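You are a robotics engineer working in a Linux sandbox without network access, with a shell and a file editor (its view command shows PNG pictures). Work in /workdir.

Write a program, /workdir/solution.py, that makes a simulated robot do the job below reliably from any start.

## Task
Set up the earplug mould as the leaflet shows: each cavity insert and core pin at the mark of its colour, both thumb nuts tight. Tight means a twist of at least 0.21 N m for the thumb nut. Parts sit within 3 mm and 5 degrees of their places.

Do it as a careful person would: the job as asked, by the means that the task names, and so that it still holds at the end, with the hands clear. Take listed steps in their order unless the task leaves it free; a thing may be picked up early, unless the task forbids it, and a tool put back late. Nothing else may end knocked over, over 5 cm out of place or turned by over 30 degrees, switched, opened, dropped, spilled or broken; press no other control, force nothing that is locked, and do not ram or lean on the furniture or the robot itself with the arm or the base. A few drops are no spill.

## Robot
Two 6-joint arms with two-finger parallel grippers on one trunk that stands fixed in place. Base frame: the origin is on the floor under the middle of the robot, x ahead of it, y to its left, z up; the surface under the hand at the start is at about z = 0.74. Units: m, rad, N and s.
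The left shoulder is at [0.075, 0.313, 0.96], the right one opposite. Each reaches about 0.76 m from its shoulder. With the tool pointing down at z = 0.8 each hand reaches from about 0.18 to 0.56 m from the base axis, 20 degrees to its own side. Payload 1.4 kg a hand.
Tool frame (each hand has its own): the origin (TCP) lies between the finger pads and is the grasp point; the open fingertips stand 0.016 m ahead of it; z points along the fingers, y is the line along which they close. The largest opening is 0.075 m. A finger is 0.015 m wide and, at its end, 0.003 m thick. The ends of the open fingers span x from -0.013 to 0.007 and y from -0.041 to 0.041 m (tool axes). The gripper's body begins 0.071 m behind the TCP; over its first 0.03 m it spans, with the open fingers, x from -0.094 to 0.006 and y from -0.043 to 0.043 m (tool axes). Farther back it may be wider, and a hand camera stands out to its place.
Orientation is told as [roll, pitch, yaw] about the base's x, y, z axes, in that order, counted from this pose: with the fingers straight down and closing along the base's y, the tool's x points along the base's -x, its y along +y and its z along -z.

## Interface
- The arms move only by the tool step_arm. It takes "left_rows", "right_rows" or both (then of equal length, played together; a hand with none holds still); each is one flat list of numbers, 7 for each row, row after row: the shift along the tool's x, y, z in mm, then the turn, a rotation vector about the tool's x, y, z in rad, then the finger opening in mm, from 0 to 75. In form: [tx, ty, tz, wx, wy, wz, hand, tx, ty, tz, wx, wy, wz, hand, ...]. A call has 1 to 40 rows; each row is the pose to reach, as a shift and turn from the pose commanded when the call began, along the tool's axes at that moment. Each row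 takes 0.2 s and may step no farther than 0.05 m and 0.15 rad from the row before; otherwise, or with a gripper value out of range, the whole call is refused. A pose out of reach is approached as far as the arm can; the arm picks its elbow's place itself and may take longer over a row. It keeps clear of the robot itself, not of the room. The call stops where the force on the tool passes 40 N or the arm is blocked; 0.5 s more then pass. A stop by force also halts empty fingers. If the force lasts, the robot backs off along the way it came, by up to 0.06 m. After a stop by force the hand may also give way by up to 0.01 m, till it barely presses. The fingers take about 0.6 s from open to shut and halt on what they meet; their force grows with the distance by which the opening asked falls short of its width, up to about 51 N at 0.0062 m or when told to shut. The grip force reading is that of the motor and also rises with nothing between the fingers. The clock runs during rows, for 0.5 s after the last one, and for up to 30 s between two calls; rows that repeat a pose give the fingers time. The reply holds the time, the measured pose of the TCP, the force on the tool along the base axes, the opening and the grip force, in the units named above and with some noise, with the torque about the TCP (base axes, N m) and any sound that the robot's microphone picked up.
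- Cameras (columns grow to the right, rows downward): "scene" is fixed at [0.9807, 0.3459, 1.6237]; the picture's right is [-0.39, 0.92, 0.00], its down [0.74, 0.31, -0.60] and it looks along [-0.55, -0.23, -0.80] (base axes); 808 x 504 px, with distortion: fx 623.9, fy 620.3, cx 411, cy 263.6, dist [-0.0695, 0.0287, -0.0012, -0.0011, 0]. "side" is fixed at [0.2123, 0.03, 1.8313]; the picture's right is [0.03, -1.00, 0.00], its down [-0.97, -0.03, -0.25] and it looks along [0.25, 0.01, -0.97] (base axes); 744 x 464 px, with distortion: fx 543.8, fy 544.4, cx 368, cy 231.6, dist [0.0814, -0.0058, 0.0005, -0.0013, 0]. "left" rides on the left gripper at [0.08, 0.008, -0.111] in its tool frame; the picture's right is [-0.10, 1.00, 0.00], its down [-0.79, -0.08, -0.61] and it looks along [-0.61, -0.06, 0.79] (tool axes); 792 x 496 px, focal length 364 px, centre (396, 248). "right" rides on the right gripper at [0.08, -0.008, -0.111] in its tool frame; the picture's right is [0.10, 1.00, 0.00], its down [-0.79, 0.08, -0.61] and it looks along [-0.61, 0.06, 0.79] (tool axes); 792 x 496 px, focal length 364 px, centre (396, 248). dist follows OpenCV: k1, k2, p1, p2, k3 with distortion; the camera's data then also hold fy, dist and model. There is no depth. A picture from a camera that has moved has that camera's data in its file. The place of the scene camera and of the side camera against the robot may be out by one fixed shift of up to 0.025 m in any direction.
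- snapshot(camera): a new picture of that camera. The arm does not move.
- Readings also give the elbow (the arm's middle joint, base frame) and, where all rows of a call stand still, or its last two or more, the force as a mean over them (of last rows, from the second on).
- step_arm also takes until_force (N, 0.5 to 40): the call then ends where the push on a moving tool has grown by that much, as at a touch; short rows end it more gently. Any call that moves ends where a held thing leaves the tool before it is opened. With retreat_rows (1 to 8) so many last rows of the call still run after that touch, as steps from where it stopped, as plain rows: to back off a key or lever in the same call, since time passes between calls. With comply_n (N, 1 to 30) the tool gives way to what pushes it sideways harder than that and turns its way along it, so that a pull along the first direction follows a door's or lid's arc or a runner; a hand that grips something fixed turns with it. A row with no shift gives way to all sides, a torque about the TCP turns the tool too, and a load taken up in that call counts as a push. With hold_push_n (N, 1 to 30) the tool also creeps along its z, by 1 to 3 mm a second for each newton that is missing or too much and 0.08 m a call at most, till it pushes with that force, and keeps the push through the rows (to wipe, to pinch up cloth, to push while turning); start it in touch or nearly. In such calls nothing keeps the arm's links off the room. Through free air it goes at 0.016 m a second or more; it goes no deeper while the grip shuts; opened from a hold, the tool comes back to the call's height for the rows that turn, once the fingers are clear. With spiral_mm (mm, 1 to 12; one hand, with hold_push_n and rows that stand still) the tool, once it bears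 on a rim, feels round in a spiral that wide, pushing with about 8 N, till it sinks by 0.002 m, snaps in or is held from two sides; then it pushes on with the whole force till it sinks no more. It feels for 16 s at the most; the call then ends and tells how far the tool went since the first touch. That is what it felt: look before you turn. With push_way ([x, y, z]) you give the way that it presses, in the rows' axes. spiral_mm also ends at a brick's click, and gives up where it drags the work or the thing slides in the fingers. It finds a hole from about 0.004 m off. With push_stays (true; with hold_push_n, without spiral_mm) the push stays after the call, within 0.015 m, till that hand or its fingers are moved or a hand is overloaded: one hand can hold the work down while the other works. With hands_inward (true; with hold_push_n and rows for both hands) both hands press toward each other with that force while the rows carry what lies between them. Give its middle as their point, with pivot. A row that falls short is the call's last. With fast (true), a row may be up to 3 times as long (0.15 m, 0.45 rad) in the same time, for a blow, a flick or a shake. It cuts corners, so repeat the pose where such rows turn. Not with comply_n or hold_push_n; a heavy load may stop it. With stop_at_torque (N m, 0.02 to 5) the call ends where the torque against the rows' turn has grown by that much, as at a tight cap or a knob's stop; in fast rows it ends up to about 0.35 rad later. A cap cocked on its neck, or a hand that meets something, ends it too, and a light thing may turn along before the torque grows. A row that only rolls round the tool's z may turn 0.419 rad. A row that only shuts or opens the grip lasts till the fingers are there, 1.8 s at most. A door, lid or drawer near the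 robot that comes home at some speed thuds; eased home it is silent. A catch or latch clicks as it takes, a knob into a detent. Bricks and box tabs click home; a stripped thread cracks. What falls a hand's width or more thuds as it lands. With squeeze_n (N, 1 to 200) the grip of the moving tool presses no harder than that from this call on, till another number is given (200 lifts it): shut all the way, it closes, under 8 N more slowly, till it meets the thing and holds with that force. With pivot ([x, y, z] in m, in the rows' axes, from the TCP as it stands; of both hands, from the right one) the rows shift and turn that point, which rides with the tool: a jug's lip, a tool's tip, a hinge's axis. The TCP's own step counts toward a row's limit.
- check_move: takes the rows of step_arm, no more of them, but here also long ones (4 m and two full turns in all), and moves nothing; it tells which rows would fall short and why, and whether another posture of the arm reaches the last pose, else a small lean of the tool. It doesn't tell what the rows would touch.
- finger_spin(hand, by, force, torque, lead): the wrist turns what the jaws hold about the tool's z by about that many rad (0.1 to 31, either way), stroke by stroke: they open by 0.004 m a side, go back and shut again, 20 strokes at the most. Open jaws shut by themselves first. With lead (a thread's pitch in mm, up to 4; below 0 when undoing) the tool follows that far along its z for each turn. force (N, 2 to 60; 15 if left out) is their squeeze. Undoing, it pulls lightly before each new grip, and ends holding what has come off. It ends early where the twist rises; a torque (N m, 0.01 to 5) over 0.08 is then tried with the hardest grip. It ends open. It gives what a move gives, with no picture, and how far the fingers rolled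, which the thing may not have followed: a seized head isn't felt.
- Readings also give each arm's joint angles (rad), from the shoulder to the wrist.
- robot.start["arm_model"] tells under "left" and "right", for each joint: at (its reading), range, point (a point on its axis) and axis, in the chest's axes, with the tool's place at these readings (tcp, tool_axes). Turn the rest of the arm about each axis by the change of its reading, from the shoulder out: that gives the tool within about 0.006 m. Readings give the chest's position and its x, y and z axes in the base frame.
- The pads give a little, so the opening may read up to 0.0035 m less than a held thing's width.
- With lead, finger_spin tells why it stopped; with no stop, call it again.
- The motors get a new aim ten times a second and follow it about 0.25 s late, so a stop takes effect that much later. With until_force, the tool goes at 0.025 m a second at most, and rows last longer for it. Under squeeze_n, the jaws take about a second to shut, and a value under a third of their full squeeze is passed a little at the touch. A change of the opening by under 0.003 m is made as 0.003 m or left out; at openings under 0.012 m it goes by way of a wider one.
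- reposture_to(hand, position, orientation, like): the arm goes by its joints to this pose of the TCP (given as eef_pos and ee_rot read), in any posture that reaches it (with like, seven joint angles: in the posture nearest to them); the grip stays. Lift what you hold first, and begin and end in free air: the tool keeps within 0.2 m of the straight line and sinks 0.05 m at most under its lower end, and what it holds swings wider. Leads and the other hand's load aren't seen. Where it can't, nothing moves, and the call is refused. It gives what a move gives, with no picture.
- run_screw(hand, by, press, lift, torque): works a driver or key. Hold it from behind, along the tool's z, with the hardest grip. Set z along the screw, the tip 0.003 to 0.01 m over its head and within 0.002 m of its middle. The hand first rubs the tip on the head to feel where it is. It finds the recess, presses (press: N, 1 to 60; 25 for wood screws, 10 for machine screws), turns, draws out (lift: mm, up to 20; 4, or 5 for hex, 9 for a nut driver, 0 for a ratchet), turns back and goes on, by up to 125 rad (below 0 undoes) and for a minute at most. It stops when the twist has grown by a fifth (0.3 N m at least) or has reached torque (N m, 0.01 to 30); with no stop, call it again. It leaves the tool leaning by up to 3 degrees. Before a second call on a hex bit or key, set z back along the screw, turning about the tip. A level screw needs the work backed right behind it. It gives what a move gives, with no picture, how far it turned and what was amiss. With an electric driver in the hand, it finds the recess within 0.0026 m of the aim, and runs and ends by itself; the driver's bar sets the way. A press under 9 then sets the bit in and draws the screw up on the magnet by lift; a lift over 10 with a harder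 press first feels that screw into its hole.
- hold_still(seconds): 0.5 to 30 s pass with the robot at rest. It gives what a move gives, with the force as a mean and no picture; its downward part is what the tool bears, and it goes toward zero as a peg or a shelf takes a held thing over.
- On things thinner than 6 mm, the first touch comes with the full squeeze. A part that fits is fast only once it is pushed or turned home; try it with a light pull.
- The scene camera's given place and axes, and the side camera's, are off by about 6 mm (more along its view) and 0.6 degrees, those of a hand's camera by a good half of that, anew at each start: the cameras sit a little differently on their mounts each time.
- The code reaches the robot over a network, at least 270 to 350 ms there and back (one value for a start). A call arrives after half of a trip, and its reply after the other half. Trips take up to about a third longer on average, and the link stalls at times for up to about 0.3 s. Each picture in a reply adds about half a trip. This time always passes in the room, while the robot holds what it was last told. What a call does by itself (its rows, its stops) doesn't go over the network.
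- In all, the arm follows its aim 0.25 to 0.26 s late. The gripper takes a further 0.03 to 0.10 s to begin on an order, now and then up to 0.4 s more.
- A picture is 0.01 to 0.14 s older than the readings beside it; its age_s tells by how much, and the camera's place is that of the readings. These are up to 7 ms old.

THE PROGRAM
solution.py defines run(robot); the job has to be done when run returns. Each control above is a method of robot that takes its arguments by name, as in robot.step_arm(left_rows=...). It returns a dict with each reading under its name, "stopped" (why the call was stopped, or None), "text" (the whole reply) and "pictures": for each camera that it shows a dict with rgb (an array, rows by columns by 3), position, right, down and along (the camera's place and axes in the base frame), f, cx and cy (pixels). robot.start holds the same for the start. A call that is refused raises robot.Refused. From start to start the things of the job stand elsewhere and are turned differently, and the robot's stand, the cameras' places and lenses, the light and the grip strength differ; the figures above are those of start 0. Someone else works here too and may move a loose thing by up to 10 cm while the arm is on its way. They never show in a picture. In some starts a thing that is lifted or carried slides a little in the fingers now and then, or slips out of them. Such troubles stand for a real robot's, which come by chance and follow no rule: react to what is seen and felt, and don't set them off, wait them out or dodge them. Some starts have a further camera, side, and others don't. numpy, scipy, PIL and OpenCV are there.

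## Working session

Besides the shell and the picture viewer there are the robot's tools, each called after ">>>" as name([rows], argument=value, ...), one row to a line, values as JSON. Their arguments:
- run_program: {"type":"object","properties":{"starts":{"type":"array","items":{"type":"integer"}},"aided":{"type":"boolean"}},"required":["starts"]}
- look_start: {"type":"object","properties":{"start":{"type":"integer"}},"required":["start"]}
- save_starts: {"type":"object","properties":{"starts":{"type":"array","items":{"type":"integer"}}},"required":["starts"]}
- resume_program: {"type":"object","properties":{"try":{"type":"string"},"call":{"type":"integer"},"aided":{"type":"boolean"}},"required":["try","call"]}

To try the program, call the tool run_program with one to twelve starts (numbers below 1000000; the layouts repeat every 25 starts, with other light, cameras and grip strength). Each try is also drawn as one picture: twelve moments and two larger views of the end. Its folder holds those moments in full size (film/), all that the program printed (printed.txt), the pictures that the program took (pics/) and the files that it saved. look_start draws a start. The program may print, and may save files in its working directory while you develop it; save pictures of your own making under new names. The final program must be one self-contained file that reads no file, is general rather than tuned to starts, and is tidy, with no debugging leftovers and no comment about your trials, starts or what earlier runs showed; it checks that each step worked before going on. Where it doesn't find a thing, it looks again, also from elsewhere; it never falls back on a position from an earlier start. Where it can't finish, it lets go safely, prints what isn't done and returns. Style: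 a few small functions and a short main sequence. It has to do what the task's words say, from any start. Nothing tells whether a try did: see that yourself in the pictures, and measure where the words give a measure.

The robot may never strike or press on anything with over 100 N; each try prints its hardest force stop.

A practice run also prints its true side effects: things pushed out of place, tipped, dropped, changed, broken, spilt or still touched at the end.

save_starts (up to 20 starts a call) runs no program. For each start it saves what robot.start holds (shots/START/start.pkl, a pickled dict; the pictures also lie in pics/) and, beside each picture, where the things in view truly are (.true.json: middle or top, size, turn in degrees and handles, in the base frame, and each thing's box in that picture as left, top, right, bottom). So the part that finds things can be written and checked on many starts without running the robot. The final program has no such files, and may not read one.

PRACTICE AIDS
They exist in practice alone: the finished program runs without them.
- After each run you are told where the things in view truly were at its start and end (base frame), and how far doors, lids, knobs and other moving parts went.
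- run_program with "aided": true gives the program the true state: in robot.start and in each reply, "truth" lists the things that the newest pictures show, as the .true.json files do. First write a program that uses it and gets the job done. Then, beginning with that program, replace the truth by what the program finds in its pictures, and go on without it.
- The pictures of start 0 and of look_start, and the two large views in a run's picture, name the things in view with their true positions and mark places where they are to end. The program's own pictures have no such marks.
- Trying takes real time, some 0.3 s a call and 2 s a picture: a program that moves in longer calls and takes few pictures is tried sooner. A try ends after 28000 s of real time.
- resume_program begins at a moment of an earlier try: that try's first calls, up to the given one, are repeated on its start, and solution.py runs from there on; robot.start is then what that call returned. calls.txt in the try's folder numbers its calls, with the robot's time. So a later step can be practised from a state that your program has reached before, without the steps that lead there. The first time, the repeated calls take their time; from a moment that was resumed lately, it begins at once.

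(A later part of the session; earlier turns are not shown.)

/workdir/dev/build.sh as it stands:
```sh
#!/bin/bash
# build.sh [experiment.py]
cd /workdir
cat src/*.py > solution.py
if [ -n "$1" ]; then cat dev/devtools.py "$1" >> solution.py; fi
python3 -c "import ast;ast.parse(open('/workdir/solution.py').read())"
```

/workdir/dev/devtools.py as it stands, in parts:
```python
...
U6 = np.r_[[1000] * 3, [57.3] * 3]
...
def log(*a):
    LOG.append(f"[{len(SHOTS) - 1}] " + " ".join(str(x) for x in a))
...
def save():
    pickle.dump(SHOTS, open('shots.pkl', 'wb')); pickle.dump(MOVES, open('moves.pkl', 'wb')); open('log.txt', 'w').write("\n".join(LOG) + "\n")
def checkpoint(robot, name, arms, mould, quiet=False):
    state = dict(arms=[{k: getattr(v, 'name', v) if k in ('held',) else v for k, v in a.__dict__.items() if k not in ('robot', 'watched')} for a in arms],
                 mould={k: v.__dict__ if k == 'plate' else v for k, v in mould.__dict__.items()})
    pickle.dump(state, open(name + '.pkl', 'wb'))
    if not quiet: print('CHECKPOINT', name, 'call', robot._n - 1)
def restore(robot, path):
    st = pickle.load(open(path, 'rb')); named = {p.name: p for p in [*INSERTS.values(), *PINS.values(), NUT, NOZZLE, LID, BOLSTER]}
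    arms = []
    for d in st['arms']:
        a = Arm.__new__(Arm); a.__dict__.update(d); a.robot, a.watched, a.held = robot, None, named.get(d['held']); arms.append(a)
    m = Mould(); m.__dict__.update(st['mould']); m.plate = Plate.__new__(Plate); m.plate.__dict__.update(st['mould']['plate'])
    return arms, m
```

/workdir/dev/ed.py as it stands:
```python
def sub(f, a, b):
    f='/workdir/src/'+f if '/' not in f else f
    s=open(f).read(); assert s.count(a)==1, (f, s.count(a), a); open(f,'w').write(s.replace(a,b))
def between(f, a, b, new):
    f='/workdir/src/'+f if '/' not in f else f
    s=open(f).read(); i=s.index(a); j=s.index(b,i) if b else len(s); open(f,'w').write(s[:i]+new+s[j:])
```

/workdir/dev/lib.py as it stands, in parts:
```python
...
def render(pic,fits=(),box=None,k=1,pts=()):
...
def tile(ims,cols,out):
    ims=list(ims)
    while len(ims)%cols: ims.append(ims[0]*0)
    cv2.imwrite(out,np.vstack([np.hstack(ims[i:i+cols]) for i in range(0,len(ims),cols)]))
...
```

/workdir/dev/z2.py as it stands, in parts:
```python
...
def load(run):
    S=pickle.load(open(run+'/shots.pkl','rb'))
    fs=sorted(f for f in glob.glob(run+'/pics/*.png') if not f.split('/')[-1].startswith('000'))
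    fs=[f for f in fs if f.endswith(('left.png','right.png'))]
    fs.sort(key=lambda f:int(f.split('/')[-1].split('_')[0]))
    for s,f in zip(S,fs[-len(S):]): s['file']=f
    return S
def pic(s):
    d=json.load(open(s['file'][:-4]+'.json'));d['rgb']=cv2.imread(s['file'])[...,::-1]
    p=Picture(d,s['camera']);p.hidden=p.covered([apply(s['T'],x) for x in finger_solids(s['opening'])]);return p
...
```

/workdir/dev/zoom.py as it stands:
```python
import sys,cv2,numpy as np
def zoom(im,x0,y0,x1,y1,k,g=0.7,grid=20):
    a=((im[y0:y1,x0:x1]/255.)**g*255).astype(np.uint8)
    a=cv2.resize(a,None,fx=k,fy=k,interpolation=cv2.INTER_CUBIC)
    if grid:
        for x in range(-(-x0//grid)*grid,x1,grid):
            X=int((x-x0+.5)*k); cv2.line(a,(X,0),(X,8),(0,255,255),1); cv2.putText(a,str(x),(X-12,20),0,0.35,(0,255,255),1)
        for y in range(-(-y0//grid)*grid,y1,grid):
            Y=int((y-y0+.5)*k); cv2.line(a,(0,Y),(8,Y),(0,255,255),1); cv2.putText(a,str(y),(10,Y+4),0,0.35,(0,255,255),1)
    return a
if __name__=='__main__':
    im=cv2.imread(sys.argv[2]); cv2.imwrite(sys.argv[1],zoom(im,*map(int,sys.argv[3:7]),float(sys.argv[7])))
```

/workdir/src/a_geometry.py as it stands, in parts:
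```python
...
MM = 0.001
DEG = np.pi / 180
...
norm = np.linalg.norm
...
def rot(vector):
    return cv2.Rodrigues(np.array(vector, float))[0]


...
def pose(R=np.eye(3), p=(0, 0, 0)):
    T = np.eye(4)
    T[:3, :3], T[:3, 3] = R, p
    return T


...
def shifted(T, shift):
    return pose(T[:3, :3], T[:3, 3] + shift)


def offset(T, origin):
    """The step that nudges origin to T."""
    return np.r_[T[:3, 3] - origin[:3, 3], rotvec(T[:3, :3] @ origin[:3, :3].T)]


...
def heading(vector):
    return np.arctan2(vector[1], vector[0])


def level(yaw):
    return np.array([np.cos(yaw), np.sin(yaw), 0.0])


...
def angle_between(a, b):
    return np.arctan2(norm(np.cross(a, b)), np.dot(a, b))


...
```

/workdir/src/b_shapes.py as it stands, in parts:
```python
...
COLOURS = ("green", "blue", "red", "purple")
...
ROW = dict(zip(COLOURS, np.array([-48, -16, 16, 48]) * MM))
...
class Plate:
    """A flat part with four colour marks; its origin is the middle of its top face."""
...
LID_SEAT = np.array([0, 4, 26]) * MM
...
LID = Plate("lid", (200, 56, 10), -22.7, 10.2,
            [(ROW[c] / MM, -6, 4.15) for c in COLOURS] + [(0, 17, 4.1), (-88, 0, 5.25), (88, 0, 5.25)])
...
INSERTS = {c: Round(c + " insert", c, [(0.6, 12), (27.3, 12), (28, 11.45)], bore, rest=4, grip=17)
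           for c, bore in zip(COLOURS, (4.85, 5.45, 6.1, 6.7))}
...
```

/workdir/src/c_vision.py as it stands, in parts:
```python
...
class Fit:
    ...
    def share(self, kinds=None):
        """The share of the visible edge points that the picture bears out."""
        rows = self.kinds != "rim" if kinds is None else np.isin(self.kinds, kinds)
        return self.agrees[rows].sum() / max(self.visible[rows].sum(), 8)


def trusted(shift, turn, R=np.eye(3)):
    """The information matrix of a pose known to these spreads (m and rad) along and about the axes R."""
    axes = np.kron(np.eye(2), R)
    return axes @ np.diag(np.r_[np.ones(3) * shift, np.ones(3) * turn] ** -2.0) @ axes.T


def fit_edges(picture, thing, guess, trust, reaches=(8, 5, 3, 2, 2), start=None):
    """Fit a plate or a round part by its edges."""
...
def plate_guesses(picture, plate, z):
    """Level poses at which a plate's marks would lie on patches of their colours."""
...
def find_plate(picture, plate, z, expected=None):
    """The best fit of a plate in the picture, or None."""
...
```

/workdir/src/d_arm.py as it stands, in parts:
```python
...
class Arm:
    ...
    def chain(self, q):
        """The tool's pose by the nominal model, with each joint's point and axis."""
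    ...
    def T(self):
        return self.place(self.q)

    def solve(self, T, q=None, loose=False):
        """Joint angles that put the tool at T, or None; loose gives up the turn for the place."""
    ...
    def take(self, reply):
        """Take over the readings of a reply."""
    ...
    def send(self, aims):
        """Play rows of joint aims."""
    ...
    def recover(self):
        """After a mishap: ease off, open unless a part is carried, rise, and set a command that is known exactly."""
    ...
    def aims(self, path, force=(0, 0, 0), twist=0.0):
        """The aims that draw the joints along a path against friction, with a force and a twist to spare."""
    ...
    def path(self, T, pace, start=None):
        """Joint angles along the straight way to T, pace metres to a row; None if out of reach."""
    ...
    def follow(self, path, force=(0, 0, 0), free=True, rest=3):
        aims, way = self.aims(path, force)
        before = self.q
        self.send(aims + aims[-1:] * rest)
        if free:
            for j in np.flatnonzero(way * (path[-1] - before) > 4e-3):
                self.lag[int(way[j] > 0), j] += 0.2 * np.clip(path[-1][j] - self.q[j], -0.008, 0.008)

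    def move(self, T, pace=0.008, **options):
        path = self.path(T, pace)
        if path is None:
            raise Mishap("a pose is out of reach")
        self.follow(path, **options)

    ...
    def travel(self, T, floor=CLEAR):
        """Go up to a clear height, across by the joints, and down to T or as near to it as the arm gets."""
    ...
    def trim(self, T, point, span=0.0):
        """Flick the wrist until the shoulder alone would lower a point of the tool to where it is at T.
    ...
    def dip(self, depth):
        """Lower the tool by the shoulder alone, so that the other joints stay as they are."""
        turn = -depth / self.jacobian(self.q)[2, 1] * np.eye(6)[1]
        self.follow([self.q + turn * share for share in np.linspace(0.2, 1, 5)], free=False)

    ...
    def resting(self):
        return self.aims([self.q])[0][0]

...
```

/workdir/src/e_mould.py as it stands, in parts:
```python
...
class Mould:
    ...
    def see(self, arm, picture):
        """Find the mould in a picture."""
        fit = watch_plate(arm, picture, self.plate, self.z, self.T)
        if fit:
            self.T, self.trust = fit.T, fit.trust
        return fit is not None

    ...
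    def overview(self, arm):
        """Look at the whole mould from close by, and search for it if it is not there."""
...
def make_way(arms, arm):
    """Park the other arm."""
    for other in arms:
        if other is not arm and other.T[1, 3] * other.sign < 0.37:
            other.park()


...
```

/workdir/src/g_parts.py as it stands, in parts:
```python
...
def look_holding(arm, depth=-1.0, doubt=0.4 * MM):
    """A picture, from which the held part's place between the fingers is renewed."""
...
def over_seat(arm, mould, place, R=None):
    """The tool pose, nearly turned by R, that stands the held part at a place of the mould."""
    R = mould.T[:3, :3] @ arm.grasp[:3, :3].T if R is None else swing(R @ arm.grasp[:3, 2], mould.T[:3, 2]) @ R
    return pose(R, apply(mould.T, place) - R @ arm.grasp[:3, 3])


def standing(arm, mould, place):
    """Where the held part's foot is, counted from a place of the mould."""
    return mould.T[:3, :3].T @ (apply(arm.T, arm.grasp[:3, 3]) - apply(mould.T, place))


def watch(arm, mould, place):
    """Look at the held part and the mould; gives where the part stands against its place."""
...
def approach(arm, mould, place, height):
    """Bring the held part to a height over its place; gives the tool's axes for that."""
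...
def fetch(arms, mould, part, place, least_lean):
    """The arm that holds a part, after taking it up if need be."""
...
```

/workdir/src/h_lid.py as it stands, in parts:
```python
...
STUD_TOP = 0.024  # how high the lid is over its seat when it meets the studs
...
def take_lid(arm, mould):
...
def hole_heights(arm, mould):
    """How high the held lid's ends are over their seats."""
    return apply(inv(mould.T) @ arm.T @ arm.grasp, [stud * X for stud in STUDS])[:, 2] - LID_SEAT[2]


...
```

View /workdir/view/b.png

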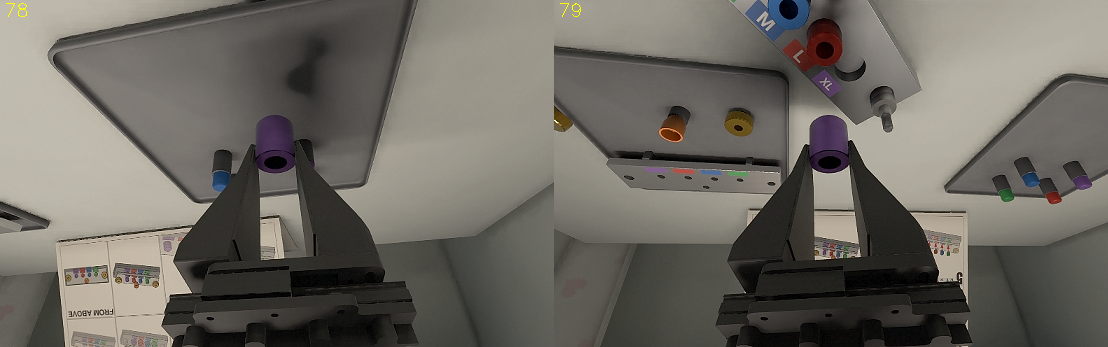

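View /workdir/view/a.png

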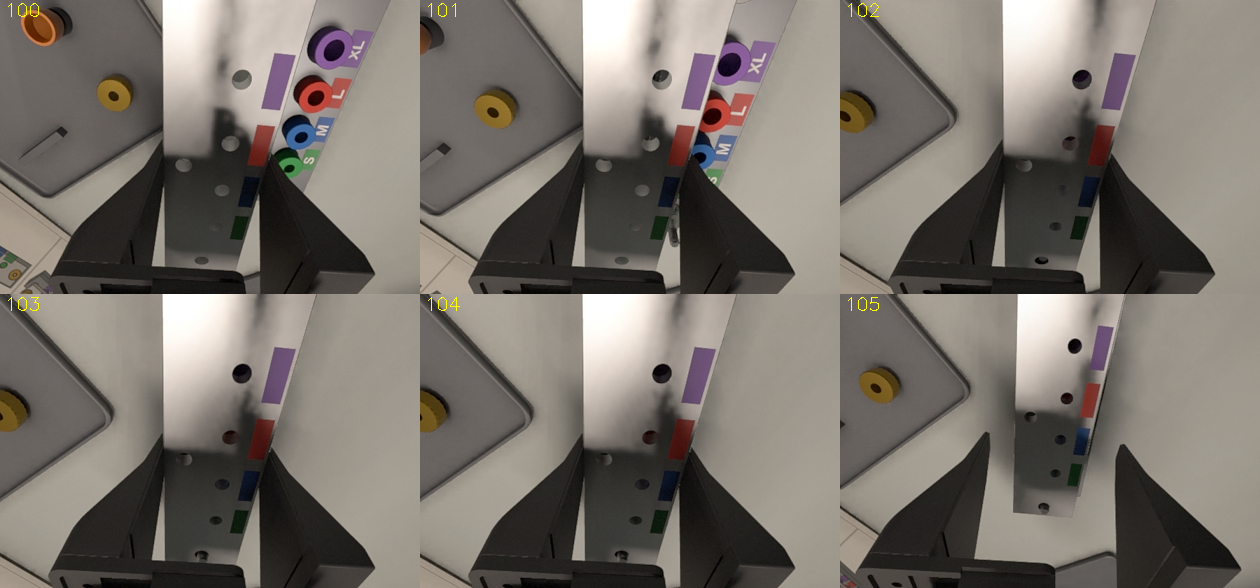

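```bash
cd /workdir && cat > exp/e11.py <<'EOF'
def run(robot):
    try:
        arms, mould = restore(robot, '/workdir/runs/031_start1/c216.pkl'); arm, right = arms
        part, place = INSERTS['purple'], np.array([ROW['purple'], -0.002, -0.012])
        fetch(arms, mould, part, place, 10)
        R = approach(arm, mould, place, 0.032)
        watch(arm, mould, place)
        for off in ([2, 0], [0, 2], [-1.5, -1.5], [0, 0]):
            arm.move(over_seat(arm, mould, place + Z * 0.019, R), 0.003)
            watch(arm, mould, place)
            mouth = place + Z * 0.012 + np.r_[off, 0] * MM
            arm.move(over_seat(arm, mould, mouth + Z * 3 * MM, R), 0.003)
            arm.trim(over_seat(arm, mould, mouth, R), arm.grasp[:3, 3])
            before = watch(arm, mould, place); M0 = mould.T
            t0 = arm.reply['time']
            r = robot.step_arm(left_rows=[0, 0, 0, 0, 0, 0, 0] * 2, hold_push_n=8, spiral_mm=4, push_way=(arm.command[:3, :3].T @ -Z).tolist())
            arm.take(r)
            print(off, 'before', before * 1000, 'after', watch(arm, mould, place) * 1000, 'mould', offset(mould.T, M0) * U6, 'dt', r['time'] - t0, r['stopped'])
            print([l for l in r['text'].split('\n') if not l.startswith(('left_', 'right_', 'chest', 'time'))], r['left_ft_force'])
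            up = arm.command[:3, :3].T @ Z * 45
            arm.take(robot.step_arm(left_rows=[v for k in range(1, 10) for v in (*(up * k / 9).tolist(), 0, 0, 0, 0)]))
            arm.command = arm.chain(arm.resting())[0]
            arm.recover()
    finally: save()
EOF
dev/build.sh exp/e11.py
```

```text
(no output)
```

>>> resume_program(try="031_start1", call=216)

```text
start 1: the program crashed; ended at 443 s after 19 calls; force stops 0; side effects: mould insert purple is still touched; picture: runs/032_start1/film.png
truly, at the start (base frame, m): mould bolster middle [0.47, -0.013, 0.773], turned 40.0 degrees; cavity insert middle [0.459, 0.212, 0.758], turned -86.0 degrees; core pin middle [0.58, 0.204, 0.764], turned -86.0 degrees; cavity insert middle [0.453, 0.308, 0.758], turned -86.0 degrees; core pin middle [0.535, 0.201, 0.764], turned -86.0 degrees; cavity insert middle [0.462, 0.165, 0.758], turned -86.0 degrees; core pin middle [0.575, 0.284, 0.764], turned -86.0 degrees; cavity insert middle [0.456, 0.26, 0.758], turned -86.0 degrees; core pin middle [0.53, 0.281, 0.764], turned -86.0 degrees; mould lid plate middle [0.569, -0.244, 0.761], turned -91.0 degrees; filling nozzle middle [0.469, -0.242, 0.76], turned -91.0 degrees; thumb nut middle [0.47, -0.182, 0.752], turned -91.0 degrees; thumb nut middle [0.443, -0.333, 0.752], turned 15.0 degrees; plate tray middle [0.519, -0.243, 0.748], turned -91.0 degrees; insert tray middle [0.513, 0.24, 0.754], turned -86.0 degrees
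truly, at the end (base frame, m): mould bolster middle [0.361, -0.088, 0.773], turned 43.0 degrees; cavity insert middle [0.328, -0.123, 0.768], turned -131.0 degrees; core pin middle [0.58, 0.204, 0.764], turned -86.0 degrees; cavity insert middle [0.351, -0.1, 0.768], turned 169.0 degrees; core pin middle [0.535, 0.201, 0.764], turned -86.0 degrees; cavity insert middle [0.374, -0.079, 0.768], turned 151.0 degrees; core pin middle [0.575, 0.284, 0.764], turned -86.0 degrees; cavity insert middle [0.554, -0.28, 0.836], turned -100.0 degrees; core pin middle [0.53, 0.281, 0.764], turned -86.0 degrees; mould lid plate middle [0.569, -0.244, 0.761], turned -91.0 degrees; filling nozzle middle [0.469, -0.242, 0.76], turned -91.0 degrees; thumb nut middle [0.47, -0.182, 0.752], turned -91.0 degrees; thumb nut middle [0.443, -0.333, 0.752], turned 15.0 degrees; plate tray middle [0.519, -0.243, 0.748], turned -91.0 degrees; leaflet middle [0.787, 0.025, 0.873], turned -86.0 degrees
Traceback (most recent call last):
  File "solution.py", line 1502, in run
    arm.move(over_seat(arm, mould, place + Z * 0.019, R), 0.003)
    ~~~~~~~~^^^^^^^^^^^^^^^^^^^^^^^^^^^^^^^^^^^^^^^^^^^^^^^^^^^^
  File "solution.py", line 675, in move
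    raise Mishap("a pose is out of reach")
<run_path>.Mishap: a pose is out of reach
```

```bash
cd /workdir && cat dev/z2.py dev/lib.py; cat > dev/q1.py <<'EOF'
__name__='x'
exec(open('/workdir/dev/z2.py').read())
import glob
for run in ['031_start1','031_start2','031_start4','029_start5']:
    S=load('/workdir/runs/'+run)
    for n,s in enumerate(S):
        if n>95: break
        if s['T'][2,3]<0.84 or not s['mould']: continue
        p=pic(s)
        P=Plate.__new__(Plate);P.__dict__.update(s['mould'][1])
        out=[]
        for name,plate in (('B',P),('L',LID)):
            seen=[]
            for g in plate_guesses(p,plate,0.766):
                f=fit_edges(p,plate,g,trusted(.02,4*DEG)); f=fit_edges(p,plate,f.T,trusted(.02,4*DEG),(3,2,2))
                sound=(f.share(COLOURS) > 0.6 and f.share(["hole", "rim", "edge"]) > 0.35 and f.agrees.sum() > 60 and abs(f.T[2, 3] - .766) < 0.04 and angle_between(f.T[:3, 2], Z) < 14 * DEG)
                if sound and not any(norm(f.T[:3,3]-t)<0.004 for t in seen):
                    seen.append(f.T[:3,3]); islid=f.T[0,3]>0.5 and f.T[1,3]<-0.14
                    bad=(name=='B')==islid
                    if bad or n%4==0: print(run,n,name,'WRONG' if bad else '', (f.T[:3,3]*1000).round(), 'd %.2f'%norm(f.T[:3,3]-p.camera[:3,3]),'col %.2f hole %.2f edge %.2f rim %.2f n %d'%(f.share(COLOURS),f.share(['hole']),f.share(['edge']),f.share(['rim']),f.agrees.sum()))
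EOF
timeout 550 python3 dev/q1.py | cut -c1-130 | head -70
```

```text
exec(open('/workdir/dev/lib.py').read())
sys.path.insert(0,'/workdir/dev')
from zoom import zoom
def load(run):
    S=pickle.load(open(run+'/shots.pkl','rb'))
    fs=sorted(f for f in glob.glob(run+'/pics/*.png') if not f.split('/')[-1].startswith('000'))
    fs=[f for f in fs if f.endswith(('left.png','right.png'))]
    fs.sort(key=lambda f:int(f.split('/')[-1].split('_')[0]))
    for s,f in zip(S,fs[-len(S):]): s['file']=f
    return S
def pic(s):
    d=json.load(open(s['file'][:-4]+'.json'));d['rgb']=cv2.imread(s['file'])[...,::-1]
    p=Picture(d,s['camera']);p.hidden=p.covered([apply(s['T'],x) for x in finger_solids(s['opening'])]);return p
if __name__=='__main__':
    S=load('runs/010_start0')
    for s in S: print(s['n'],s['file'][-14:],s['opening'],s['T'][:3,3])
    ims=[zoom(cv2.imread(S[n]['file']),345,130,445,270,4,0.6,10) for n in (8,9,10,11,15,16,17,18)]
    tile(ims,4,'view/a.png')
import sys,glob,pickle,json,time
exec(''.join(open(f).read() for f in sorted(glob.glob('/workdir/src/*.py'))))
np.set_printoptions(precision=3,suppress=True,linewidth=170)
def campose(pic): return pose(Rotation.from_matrix(np.array([pic['right'],pic['down'],pic['along']]).T).as_matrix(),pic['position'])
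def read_pose(r,side): return pose(Rotation.from_euler('xyz',r[side+'_ee_rot']).as_matrix()@DOWN,r[side+'_eef_pos'])
def render(pic,fits=(),box=None,k=1,pts=()):
    a=(np.clip(pic.rgb*.65,0,1)**.7*255).astype(np.uint8)[...,::-1]
    x0,y0,x1,y1=box or (0,0,792,496)
    a=cv2.resize(a[y0:y1,x0:x1],None,fx=k,fy=k,interpolation=cv2.INTER_CUBIC).copy()
    def dot(u,c): cv2.circle(a,tuple(np.clip(np.round((u-[x0,y0]+.5)*k-.5),-9e3,9e3).astype(int).tolist()),1 if k>1.5 else 0,c,-1)
    for f in fits:
        if f is None: continue
        for u,v,g in zip(f.seen,f.visible,f.agrees):
            if v: dot(u,(0,255,0) if g else (0,0,255))
    for P in pts:
        for u in pic.project(P): dot(u,(0,255,255))
    return a
def tile(ims,cols,out):
    ims=list(ims)
    while len(ims)%cols: ims.append(ims[0]*0)
    cv2.imwrite(out,np.vstack([np.hstack(ims[i:i+cols]) for i in range(0,len(ims),cols)]))
U6 = np.r_[[1000] * 3, [57.3] * 3]
def log(*a): pass
class FakeRobot:
    def __init__(s,n): s.start=pickle.load(open(f'/workdir/shots/{n}/start.pkl','rb'))
def things(n):
    out={}
    for f in glob.glob(f'/workdir/shots/{n}/pics/*.true.json'):
        for t in json.load(open(f))['things']: out[(t['name'],tuple(t['centre']))]=t
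    return list(out.values())
031_start1 0 B  [470. -12. 758.] d 0.45 col 0.96 hole 1.00 edge 0.88 rim 0.95 n 308
031_start1 0 L WRONG [444. -46. 802.] d 0.38 col 0.66 hole 0.28 edge 0.00 rim 0.66 n 138
031_start1 0 L  [ 569. -244.  758.] d 0.43 col 0.88 hole 1.00 edge 0.00 rim 1.00 n 250
031_start1 1 L WRONG [444. -46. 802.] d 0.38 col 0.66 hole 0.29 edge 0.00 rim 0.62 n 137
031_start1 2 L WRONG [443. -43. 804.] d 0.38 col 0.62 hole 0.34 edge 0.00 rim 0.66 n 140
031_start1 4 B  [472.  -9. 764.] d 0.28 col 0.90 hole 0.67 edge 0.97 rim 0.84 n 236
031_start1 5 L WRONG [473. -15. 770.] d 0.27 col 0.63 hole 0.35 edge 0.00 rim 0.45 n 121
031_start1 5 L WRONG [478. -16. 765.] d 0.28 col 0.68 hole 0.29 edge 0.00 rim 0.50 n 124
031_start1 7 L WRONG [456. -14. 740.] d 0.47 col 0.63 hole 0.38 edge 0.00 rim 0.91 n 161
031_start1 7 L WRONG [456. -13. 746.] d 0.46 col 0.63 hole 0.48 edge 0.00 rim 0.66 n 155
031_start1 8 B  [451.  -6. 750.] d 0.45 col 0.88 hole 0.77 edge 0.53 rim 0.90 n 253
031_start1 8 B  [454.  -9. 747.] d 0.46 col 0.88 hole 0.99 edge 0.82 rim 1.00 n 302
031_start1 8 B  [445.   2. 760.] d 0.44 col 0.63 hole 0.56 edge 0.48 rim 0.85 n 204
031_start1 8 L WRONG [456. -12. 742.] d 0.46 col 0.65 hole 0.30 edge 0.00 rim 0.83 n 150
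031_start1 8 L WRONG [458. -12. 748.] d 0.46 col 0.64 hole 0.37 edge 0.00 rim 0.69 n 147
031_start1 9 L WRONG [453. -13. 744.] d 0.46 col 0.64 hole 0.33 edge 0.00 rim 0.69 n 143
031_start1 9 L WRONG [453. -14. 749.] d 0.46 col 0.64 hole 0.39 edge 0.00 rim 0.64 n 146
031_start1 10 B WRONG [ 584. -288.  744.] d 0.56 col 0.63 hole 0.26 edge 0.45 rim 0.57 n 99
031_start1 10 B WRONG [ 587. -292.  739.] d 0.57 col 0.61 hole 0.27 edge 0.39 rim 0.65 n 100
031_start1 11 B WRONG [ 591. -274.  742.] d 0.47 col 0.64 hole 0.24 edge 0.42 rim 0.68 n 156
031_start1 11 L WRONG [477. -23. 763.] d 0.28 col 0.63 hole 0.39 edge 0.00 rim 0.71 n 149
031_start1 12 B  [474. -20. 766.] d 0.27 col 0.93 hole 0.76 edge 0.91 rim 1.00 n 291
031_start1 12 L  [ 570. -250.  768.] d 0.46 col 0.90 hole 1.00 edge 0.00 rim 0.98 n 208
031_start1 12 L WRONG [477. -23. 765.] d 0.28 col 0.66 hole 0.36 edge 0.00 rim 0.61 n 143
031_start1 13 L WRONG [478. -22. 763.] d 0.26 col 0.62 hole 0.49 edge 0.00 rim 0.64 n 154
031_start1 15 L WRONG [470. -20. 770.] d 0.25 col 0.63 hole 0.30 edge 0.00 rim 0.56 n 120
031_start1 20 L  [ 571. -248.  760.] d 0.67 col 0.89 hole 1.00 edge 0.00 rim 0.93 n 163
031_start1 25 L WRONG [370. -97. 767.] d 0.21 col 0.61 hole 0.34 edge 0.00 rim 0.56 n 123
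031_start1 36 L  [ 571. -249.  761.] d 0.67 col 0.93 hole 1.00 edge 0.00 rim 0.97 n 152
031_start1 52 L  [ 572. -248.  762.] d 0.67 col 0.91 hole 1.00 edge 0.00 rim 1.00 n 159
031_start1 57 L WRONG [369. -99. 765.] d 0.21 col 0.69 hole 0.29 edge 0.00 rim 0.65 n 100
031_start1 68 B WRONG [ 585. -266.  751.] d 0.70 col 0.60 hole 0.00 edge 0.53 rim 0.42 n 123
031_start1 68 L  [ 573. -248.  760.] d 0.67 col 0.90 hole 1.00 edge 0.00 rim 0.90 n 163
031_start1 73 B WRONG [ 577. -249.  765.] d 0.38 col 0.69 hole 0.38 edge 0.42 rim 0.48 n 169
031_start1 73 B WRONG [ 580. -253.  763.] d 0.38 col 0.62 hole 0.33 edge 0.43 rim 0.42 n 161
031_start1 82 B WRONG [ 569. -246.  766.] d 0.43 col 0.61 hole 0.00 edge 0.24 rim 0.88 n 115
031_start1 92 L WRONG [358. -84. 797.] d 0.19 col 0.68 hole 0.94 edge 0.00 rim 0.84 n 192
031_start1 93 L WRONG [359. -84. 797.] d 0.21 col 0.80 hole 0.96 edge 0.00 rim 0.81 n 203
031_start1 94 L WRONG [358. -84. 797.] d 0.22 col 0.73 hole 0.92 edge 0.00 rim 0.93 n 191
031_start1 95 L WRONG [359. -84. 797.] d 0.22 col 0.88 hole 1.00 edge 0.00 rim 0.98 n 218
031_start2 0 B  [539. -26. 750.] d 0.48 col 0.87 hole 1.00 edge 0.88 rim 0.87 n 212
031_start2 0 L  [ 563. -250.  758.] d 0.43 col 0.87 hole 1.00 edge 0.00 rim 1.00 n 243
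031_start2 0 L WRONG [538. -31. 755.] d 0.47 col 0.68 hole 0.31 edge 0.00 rim 0.69 n 104
031_start2 2 L WRONG [496. -61. 796.] d 0.41 col 0.62 hole 0.49 edge 0.00 rim 0.38 n 103
031_start2 4 B  [542. -11. 767.] d 0.27 col 0.82 hole 0.83 edge 0.85 rim 0.97 n 279
031_start2 5 L WRONG [545. -17. 765.] d 0.27 col 0.69 hole 0.32 edge 0.00 rim 0.41 n 119
031_start2 8 B  [505. -21. 732.] d 0.50 col 0.99 hole 1.00 edge 0.91 rim 1.00 n 314
031_start2 8 L WRONG [502. -27. 726.] d 0.50 col 0.67 hole 0.44 edge 0.00 rim 0.44 n 141
031_start2 10 L WRONG [542. -24. 785.] d 0.32 col 0.64 hole 0.38 edge 0.00 rim 0.45 n 133
031_start2 10 L WRONG [558. -39. 760.] d 0.35 col 0.68 hole 0.35 edge 0.00 rim 0.42 n 132
031_start2 12 B  [559. -28. 766.] d 0.27 col 0.97 hole 0.83 edge 0.95 rim 0.98 n 291
031_start2 12 L WRONG [557. -31. 767.] d 0.27 col 0.70 hole 0.39 edge 0.00 rim 0.53 n 140
031_start2 12 L  [ 582. -253.  765.] d 0.44 col 0.93 hole 1.00 edge 0.00 rim 0.98 n 147
031_start2 12 L WRONG [560. -41. 763.] d 0.28 col 0.62 hole 0.30 edge 0.00 rim 0.51 n 124
031_start2 16 B  [562. -30. 767.] d 0.26 col 0.92 hole 0.84 edge 0.94 rim 0.96 n 208
031_start2 16 B  [567. -33. 761.] d 0.27 col 0.66 hole 0.40 edge 0.48 rim 0.55 n 125
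031_start2 16 L WRONG [567. -43. 763.] d 0.28 col 0.61 hole 0.31 edge 0.00 rim 0.56 n 102
031_start2 23 L WRONG [ 357. -108.  772.] d 0.23 col 0.64 hole 0.50 edge 0.00 rim 0.40 n 122
031_start2 24 B  [ 370. -128.  753.] d 0.51 col 0.82 hole 0.78 edge 0.36 rim 0.35 n 80
031_start2 24 L  [ 579. -248.  766.] d 0.67 col 0.91 hole 1.00 edge 0.00 rim 0.97 n 167
031_start2 30 L WRONG [ 373. -122.  766.] d 0.21 col 0.68 hole 0.32 edge 0.00 rim 0.50 n 93
031_start2 44 L  [ 599. -267.  757.] d 0.36 col 1.00 hole 0.97 edge 0.00 rim 0.70 n 129
031_start2 79 B WRONG [ 588. -252.  764.] d 0.37 col 0.88 hole 0.00 edge 0.33 rim 0.64 n 165
031_start4 0 B  [568.  52. 755.] d 0.54 col 0.81 hole 0.98 edge 0.73 rim 0.78 n 251
031_start4 0 L  [ 578. -218.  770.] d 0.43 col 0.75 hole 1.00 edge 0.00 rim 0.85 n 214
031_start4 0 L WRONG [539.  24. 785.] d 0.49 col 0.61 hole 0.47 edge 0.00 rim 0.34 n 128
031_start4 1 L WRONG [537.  22. 788.] d 0.48 col 0.61 hole 0.31 edge 0.00 rim 0.67 n 130
031_start4 2 L WRONG [540.  22. 782.] d 0.49 col 0.62 hole 0.34 edge 0.00 rim 0.60 n 130
031_start4 4 B  [543.  53. 767.] d 0.27 col 0.77 hole 0.91 edge 0.83 rim 0.91 n 243
031_start4 7 L WRONG [542.  51. 771.] d 0.45 col 0.67 hole 0.40 edge 0.00 rim 0.58 n 101
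```

```bash
cd /workdir && python3 - <<'EOF'
exec(open('dev/ed.py').read())
between('c_vision.py','def find_plate(','def finger_solids','''def find_plate(picture, plate, z, expected=None):
    """The best fit of a plate in the picture, or None; it lies no farther than a hand's length from expected."""
    trust, best = trusted(0.02, 4 * DEG), None
    guesses = plate_guesses(picture, plate, z)
    if expected is not None:
        guesses = [T for T in [expected] + guesses if norm(offset(T, expected)[:2]) < 0.16]
    for guess in guesses:
        fit = fit_edges(picture, plate, guess, trust)
        fit = fit_edges(picture, plate, fit.T, trust, (3, 2, 2))
        sound = (fit.share(COLOURS) > 0.68 and fit.share(["hole", "edge"]) > 0.55 and fit.agrees.sum() > 60
                 and abs(fit.T[2, 3] - z) < 0.045 and angle_between(fit.T[:3, 2], Z) < 14 * DEG)
        if sound and (best is None or fit.agrees.sum() > best.agrees.sum()):
            best = fit
        if best and best.share() > 0.8:
            break
    return best


''')
EOF
dev/build.sh exp/e11.py
```

```text
(no output)
```

>>> resume_program(try="031_start1", call=216)

```text
start 1: the program ran to its end; ended at 612 s after 79 calls; force stops 0; side effects: mould insert purple is still touched; picture: runs/033_start1/film.png
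truly, at the start (base frame, m): mould bolster middle [0.47, -0.013, 0.773], turned 40.0 degrees; cavity insert middle [0.459, 0.212, 0.758], turned -86.0 degrees; core pin middle [0.58, 0.204, 0.764], turned -86.0 degrees; cavity insert middle [0.453, 0.308, 0.758], turned -86.0 degrees; core pin middle [0.535, 0.201, 0.764], turned -86.0 degrees; cavity insert middle [0.462, 0.165, 0.758], turned -86.0 degrees; core pin middle [0.575, 0.284, 0.764], turned -86.0 degrees; cavity insert middle [0.456, 0.26, 0.758], turned -86.0 degrees; core pin middle [0.53, 0.281, 0.764], turned -86.0 degrees; mould lid plate middle [0.569, -0.244, 0.761], turned -91.0 degrees; filling nozzle middle [0.469, -0.242, 0.76], turned -91.0 degrees; thumb nut middle [0.47, -0.182, 0.752], turned -91.0 degrees; thumb nut middle [0.443, -0.333, 0.752], turned 15.0 degrees; plate tray middle [0.519, -0.243, 0.748], turned -91.0 degrees; insert tray middle [0.513, 0.24, 0.754], turned -86.0 degrees
truly, at the end (base frame, m): mould bolster middle [0.361, -0.088, 0.773], turned 43.0 degrees; cavity insert middle [0.328, -0.123, 0.768], turned -131.0 degrees; core pin middle [0.58, 0.204, 0.764], turned -86.0 degrees; cavity insert middle [0.351, -0.1, 0.768], turned 169.0 degrees; core pin middle [0.535, 0.201, 0.764], turned -86.0 degrees; cavity insert middle [0.374, -0.079, 0.768], turned 151.0 degrees; core pin middle [0.575, 0.284, 0.764], turned -86.0 degrees; cavity insert middle [0.387, -0.047, 0.859], turned -43.0 degrees; core pin middle [0.53, 0.281, 0.764], turned -86.0 degrees; mould lid plate middle [0.569, -0.244, 0.761], turned -91.0 degrees; filling nozzle middle [0.469, -0.242, 0.76], turned -91.0 degrees; thumb nut middle [0.47, -0.182, 0.752], turned -91.0 degrees;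 thumb nut middle [0.443, -0.333, 0.752], turned 15.0 degrees; plate tray middle [0.519, -0.243, 0.748], turned -91.0 degrees; insert tray middle [0.513, 0.24, 0.754], turned -86.0 degrees; leaflet middle [0.787, 0.025, 0.873], turned -86.0 degrees
[2, 0] before [ 2.38 -1.2  16.12] after [ 2.36 -1.3  -1.27] mould [ 0.49  0.26 -1.42  0.13  0.15  0.23] dt 20.69999999999999 None
["left joints allow a turn about the tool's z of: [3.491, -0.698]", 'the left tool went since the first touch: [-0.0002, 0.0001, -0.0001]', 'stops so far: 1'] [-3.7, 1.4, 9.9]
[0, 2] before [ 0.35  1.76 13.2 ] after [ 0.57 -2.59 10.16] mould [ 0.06  0.15 -1.21  0.02  0.17  0.23] dt 19.200000000000045 None
["left joints allow a turn about the tool's z of: [3.491, -0.698]", 'the left tool went since the first touch: [0.0001, 0.0002, -0.0001]', 'stops so far: 1'] [-3.9, 2.3, 9.8]
[-1.5, -1.5] before [-1.91 -2.   13.77] after [-1.61 -9.3  10.61] mould [-0.39  0.06 -1.26 -0.05  0.25  0.06] dt 19.600000000000023 None
["left joints allow a turn about the tool's z of: [3.491, -0.524]", 'the left tool went since the first touch: [0.0006, -0.0002, 0.0]', 'stops so far: 1'] [3.0, -4.0, 10.7]
[0, 0] before [-0.18 -1.64 16.23] after [ 0.37 -9.84 10.55] mould [-0.05  0.99 -1.69  0.19  0.29  0.29] dt 19.899999999999977 None
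["left joints allow a turn about the tool's z of: [3.491, -0.524]", 'the left tool went since the first touch: [0.0007, -0.0001, -0.0003]', 'stops so far: 1'] [0.3, 0.5, 10.9]
```

```bash
cd /workdir && for r in 031_start1 031_start2 031_start4 029_start5 030_start5 029_start1 029_start2 029_start4; do echo $r; python3 - <<EOF
import re
for blk in open('runs/$r/log.txt').read().split('STEP')[1:]:
    L=blk.split('\n')
    if 'insert' not in L[0]: continue
    ats=[re.findall(r'-?\d+\.?\d*',l.split('at')[1]) for l in L if '  at ' in l]
    h=[l for l in L if ' held ' in l]
    print(' ',L[0][10:17], 'first', h[0].split('held')[1][:20] if h else '', '|', ' '.join('(%.1f %.1f %.1f)'%tuple(map(float,a)) for a in ats[2:]))
EOF
done 2>&1 | cut -c1-330
```

```text
031_start1
  green i first  [-1.72 -0.06  2.37  | (0.9 -0.1 5.8) (-0.5 0.7 -1.8) (-0.1 2.5 -0.7) (0.6 0.8 -1.0) (0.6 0.9 3.1) (-0.4 -0.2 -2.5) (0.3 -1.0 -0.3)
  blue in first  [-1.45 -0.17  1.83  | (-0.1 0.3 2.3) (0.6 0.6 -1.6) (-1.9 -3.4 4.4) (0.6 0.7 -0.9) (1.8 0.6 0.1) (-0.2 0.3 -3.8) (-0.1 -0.2 -0.3)
  red ins first  [-0.61 -0.27  1.17  | (0.1 3.0 2.2) (0.2 0.6 -1.1) (-0.6 -1.0 3.7) (0.4 -0.2 -1.1) (-0.2 -1.3 2.8) (0.0 0.3 -2.2) (-0.2 -0.5 0.2)
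  purple  first  [-0.82  0.02  1.72  | (0.4 0.7 4.7) (-0.8 0.4 -2.0) (-0.6 -0.4 9.9) (-0.7 -1.1 9.6)
031_start2
  green i first  [-1.44 -0.19  1.9   | (1.8 0.3 3.2) (0.0 0.7 -1.3) (-1.0 -1.0 -0.7) (-0.2 -0.3 -2.7) (-0.5 -1.1 0.6)
  blue in first  [-1.43 -0.45  1.69  | (-0.1 0.9 3.6) (0.7 0.7 -1.4) (0.9 -0.9 -0.2) (0.2 0.2 -1.5) (0.4 -0.7 1.0) (0.1 0.6 -1.7) (0.7 1.2 0.8) (0.7 0.9 -4.3) (0.5 -0.0 0.9)
  red ins first  [ 0.15 -0.    0.77  | (0.5 -1.1 5.3) (-0.3 0.3 -1.3) (0.5 -1.8 5.5) (-0.3 0.4 -7.4) (0.3 -0.2 0.1)
  purple  first  [-0.89 -0.19  1.51  | 
031_start4
  green i first  [-1.04 -0.01  0.79  | (0.3 0.1 3.3) (-0.5 -0.3 -1.1) (0.4 0.1 3.7) (0.5 0.3 -5.8) (0.2 0.7 -0.3)
  blue in first  [-0.58 -0.1   0.85  | (-0.4 -0.9 3.0) (1.1 -0.7 -3.0) (1.2 -0.5 5.8) (1.2 -0.5 5.7)
  red ins first  [-0.75 -0.06  0.99  | (1.1 2.6 4.9) (0.1 -1.0 -1.7) (-0.4 -0.8 -0.1) (-0.1 -0.4 -1.7) (-0.1 -1.1 0.4) (0.0 -0.8 -1.7) (-0.8 -0.8 1.2) (0.1 -0.3 -0.6) (1.6 0.1 1.3) (-0.6 -0.1 -0.8) (1.8 1.4 3.3) (-1.1 -1.2 -4.2) (-1.2 -1.0 1.9) (-1.1 -0.9 1.5)
  purple  first  [-0.43  0.04  0.81  | (-1.2 -1.8 0.7) (-0.5 -1.4 -1.6) (-0.1 0.9 4.6) (-0.0 -0.6 -2.2) (1.4 0.0 -0.7)
029_start5
030_start5
Traceback (most recent call last):
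  File "<stdin>", line 2, in <module>
FileNotFoundError: [Errno 2] No such file or directory: 'runs/030_start5/log.txt'
029_start1
  green i first  | 
029_start2
  green i first  [-0.5  -0.1   1.17  | 
029_start4
```

```bash
cd /workdir && cat > exp/e12.py <<'EOF'
def sway(arm, push, force, yaw, count=8):
    down = arm.solve(shifted(arm.T, -Z * 0.002), arm.q, loose=True)
    rows = [arm.aims([down], -Z * push + level(yaw) * force * np.sin(a))[0][0] for a in np.linspace(0, 2 * np.pi, count + 1)[1:]]
    arm.send(rows)
def run(robot):
    try:
        arms, mould = restore(robot, '/workdir/runs/031_start4/c295.pkl'); left, arm = arms
        make_way(arms, arm); mould.overview(arm)
        try: take_lid(arm, mould)
        except Mishap: take_lid(arm, mould)
        arm.travel(over_seat(arm, mould, LID_SEAT + [0, 0.07, 0.06]))
        mould.see(arm, look_holding(arm))
        arm.move(over_seat(arm, mould, LID_SEAT + [0, 0.045, STUD_TOP + 0.012]), 0.005)
        watch(arm, mould, LID_SEAT)
        arm.move(over_seat(arm, mould, LID_SEAT + [0, 0, STUD_TOP + 0.005]), 0.003)
        arm.trim(over_seat(arm, mould, LID_SEAT + Z * STUD_TOP), arm.grasp[:3, 3], 0.088)
        arm.dip(hole_heights(arm, mould).max() - STUD_TOP + 8 * MM)
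        print('threaded', standing(arm, mould, LID_SEAT) * 1000, hole_heights(arm, mould) * 1000)
        checkpoint(robot, 'lid', arms, mould)
        for trial, (off, push, force) in enumerate([((1, 1), 2, 4), ((-1, 1), 2, 6), ((0, -1.5), 1, 5), ((1.5, 0), 3, 7), ((0, 0), 2, 5)]):
            arm.move(over_seat(arm, mould, LID_SEAT + np.r_[off, 13] * MM), 0.003)
            arm.follow(arm.path(over_seat(arm, mould, LID_SEAT + np.r_[off, 5] * MM), 0.002), -Z * 1, free=False)
            print('trial', trial, 'landed', standing(arm, mould, LID_SEAT) * 1000, hole_heights(arm, mould) * 1000)
            for i in range(10):
                sway(arm, push, force, heading(mould.T[:3, 0]) + i * 1.1)
                print('   ', i, (standing(arm, mould, LID_SEAT) * 1000).round(1), (hole_heights(arm, mould) * 1000).round(1))
                if hole_heights(arm, mould).max() < 0: break
            print('   seen', watch(arm, mould, LID_SEAT) * 1000)
            arm.follow(arm.path(shifted(arm.T, Z * (0.016 - standing(arm, mould, LID_SEAT)[2])), 0.002), Z * 1, free=False)
    finally: save()
EOF
dev/build.sh exp/e12.py
```

```text
(no output)
```

>>> resume_program(try="031_start4", call=295)

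```text
start 4: the program crashed; ended at 590 s after 11 calls; force stops 0; side effects: none; picture: runs/034_start4/film.png
truly, at the start (base frame, m): mould bolster middle [0.548, 0.047, 0.773], turned -97.0 degrees; cavity insert middle [0.465, 0.261, 0.758], turned -90.0 degrees; core pin middle [0.585, 0.245, 0.764], turned -90.0 degrees; cavity insert middle [0.465, 0.357, 0.758], turned -90.0 degrees; core pin middle [0.54, 0.245, 0.764], turned -90.0 degrees; cavity insert middle [0.465, 0.213, 0.758], turned -90.0 degrees; core pin middle [0.585, 0.325, 0.764], turned -90.0 degrees; cavity insert middle [0.465, 0.309, 0.758], turned -90.0 degrees; core pin middle [0.54, 0.325, 0.764], turned -90.0 degrees; mould lid plate middle [0.57, -0.215, 0.761], turned -90.0 degrees; filling nozzle middle [0.47, -0.215, 0.76], turned -90.0 degrees; thumb nut middle [0.47, -0.155, 0.752], turned -90.0 degrees; thumb nut middle [0.489, -0.336, 0.75], turned -119.0 degrees; plate tray middle [0.52, -0.215, 0.748], turned -90.0 degrees; insert tray middle [0.52, 0.285, 0.754], turned -90.0 degrees
truly, at the end (base frame, m): mould bolster middle [0.348, -0.066, 0.773], turned -128.0 degrees; cavity insert middle [0.376, -0.027, 0.768], turned -170.0 degrees; core pin middle [0.585, 0.245, 0.764], turned -90.0 degrees; cavity insert middle [0.356, -0.051, 0.768], turned 130.0 degrees; core pin middle [0.54, 0.245, 0.764], turned -90.0 degrees; cavity insert middle [0.336, -0.077, 0.768], turned -172.0 degrees; core pin middle [0.585, 0.325, 0.764], turned -90.0 degrees; cavity insert middle [0.316, -0.102, 0.768], turned 150.0 degrees; core pin middle [0.54, 0.325, 0.764], turned -90.0 degrees; mould lid plate middle [0.57, -0.215, 0.761], turned -90.0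 degrees; filling nozzle middle [0.47, -0.215, 0.76], turned -90.0 degrees; thumb nut middle [0.47, -0.155, 0.752], turned -90.0 degrees; thumb nut middle [0.489, -0.336, 0.75], turned -119.0 degrees; plate tray middle [0.52, -0.215, 0.748], turned -90.0 degrees; leaflet middle [0.774, 0.035, 0.873], turned -97.0 degrees; insert tray middle [0.52, 0.285, 0.754], turned -90.0 degrees
Traceback (most recent call last):
  File "solution.py", line 1504, in run
    try: take_lid(arm, mould)
         ~~~~~~~~^^^^^^^^^^^^
  File "solution.py", line 1262, in take_lid
    raise Mishap("the lid is no longer where it was")
<run_path>.Mishap: the lid is no longer where it was

During handling of the above exception, another exception occurred:

Traceback (most recent call last):
  File "solution.py", line 1505, in run
    except Mishap: take_lid(arm, mould)
                   ~~~~~~~~^^^^^^^^^^^^
  File "solution.py", line 1262, in take_lid
    raise Mishap("the lid is no longer where it was")
<run_path>.Mishap: the lid is no longer where it was
```

```bash
cd /workdir && cat runs/034_start4/log.txt; cat > dev/q2.py <<'EOF'
__name__='x'
exec(open('/workdir/dev/z2.py').read())
S=load('/workdir/runs/034_start4')
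ims=[]
for n in (2,4):
    p=pic(S[n]); g=pose(rot(-88.57*DEG*Z),[.5644,-.2083,.766])
    f=fit_edges(p,LID,g,trusted(.02,4*DEG)); f=fit_edges(p,LID,f.T,trusted(.02,4*DEG),(3,2,2))
    print(offset(f.T,g)*U6,'col %.2f hole %.2f rim %.2f n %d'%(f.share(COLOURS),f.share(['hole']),f.share(['rim']),f.agrees.sum()))
    ims.append(render(p,[f],(200,0,600,400),1.6))
tile(ims,2,'/workdir/view/a.png')
EOF
python3 dev/q2.py
```

```text
[0]    learn 9 1.3 [ 0.28 -0.12 -0.63  1.19 -0.14 -0.23] [  0.02  -3.58  -0.82  29.08 -22.37 -37.5 ]
[1]    learn 10 3.7 [ 1.09 -0.13 -0.3   0.39  0.68  1.04] [  0.02  -4.68   0.14  28.33 -22.75 -38.18]
[1] lid [ 564.63 -208.8   766.03] -88.55849030627351 [ -15.74   -0.06 -179.31]
[3]    learn 11 3.8 [ 0.43  0.94  0.25  0.08 -0.1   0.4 ] [  0.02  -5.96   1.2   27.76 -22.71 -38.18]
[3] lid [ 564.52 -209.66  766.4 ] -88.57497033411546 [  -0.05   -0.08 -180.  ]
[-0.202 -0.938 -1.929 -0.162 -0.579 -0.079] col 0.59 hole 0.99 rim 0.98 n 192
[ 0.921 -1.108 -0.687 -0.227 -0.691 -0.197] col 0.64 hole 1.00 rim 0.80 n 190
```

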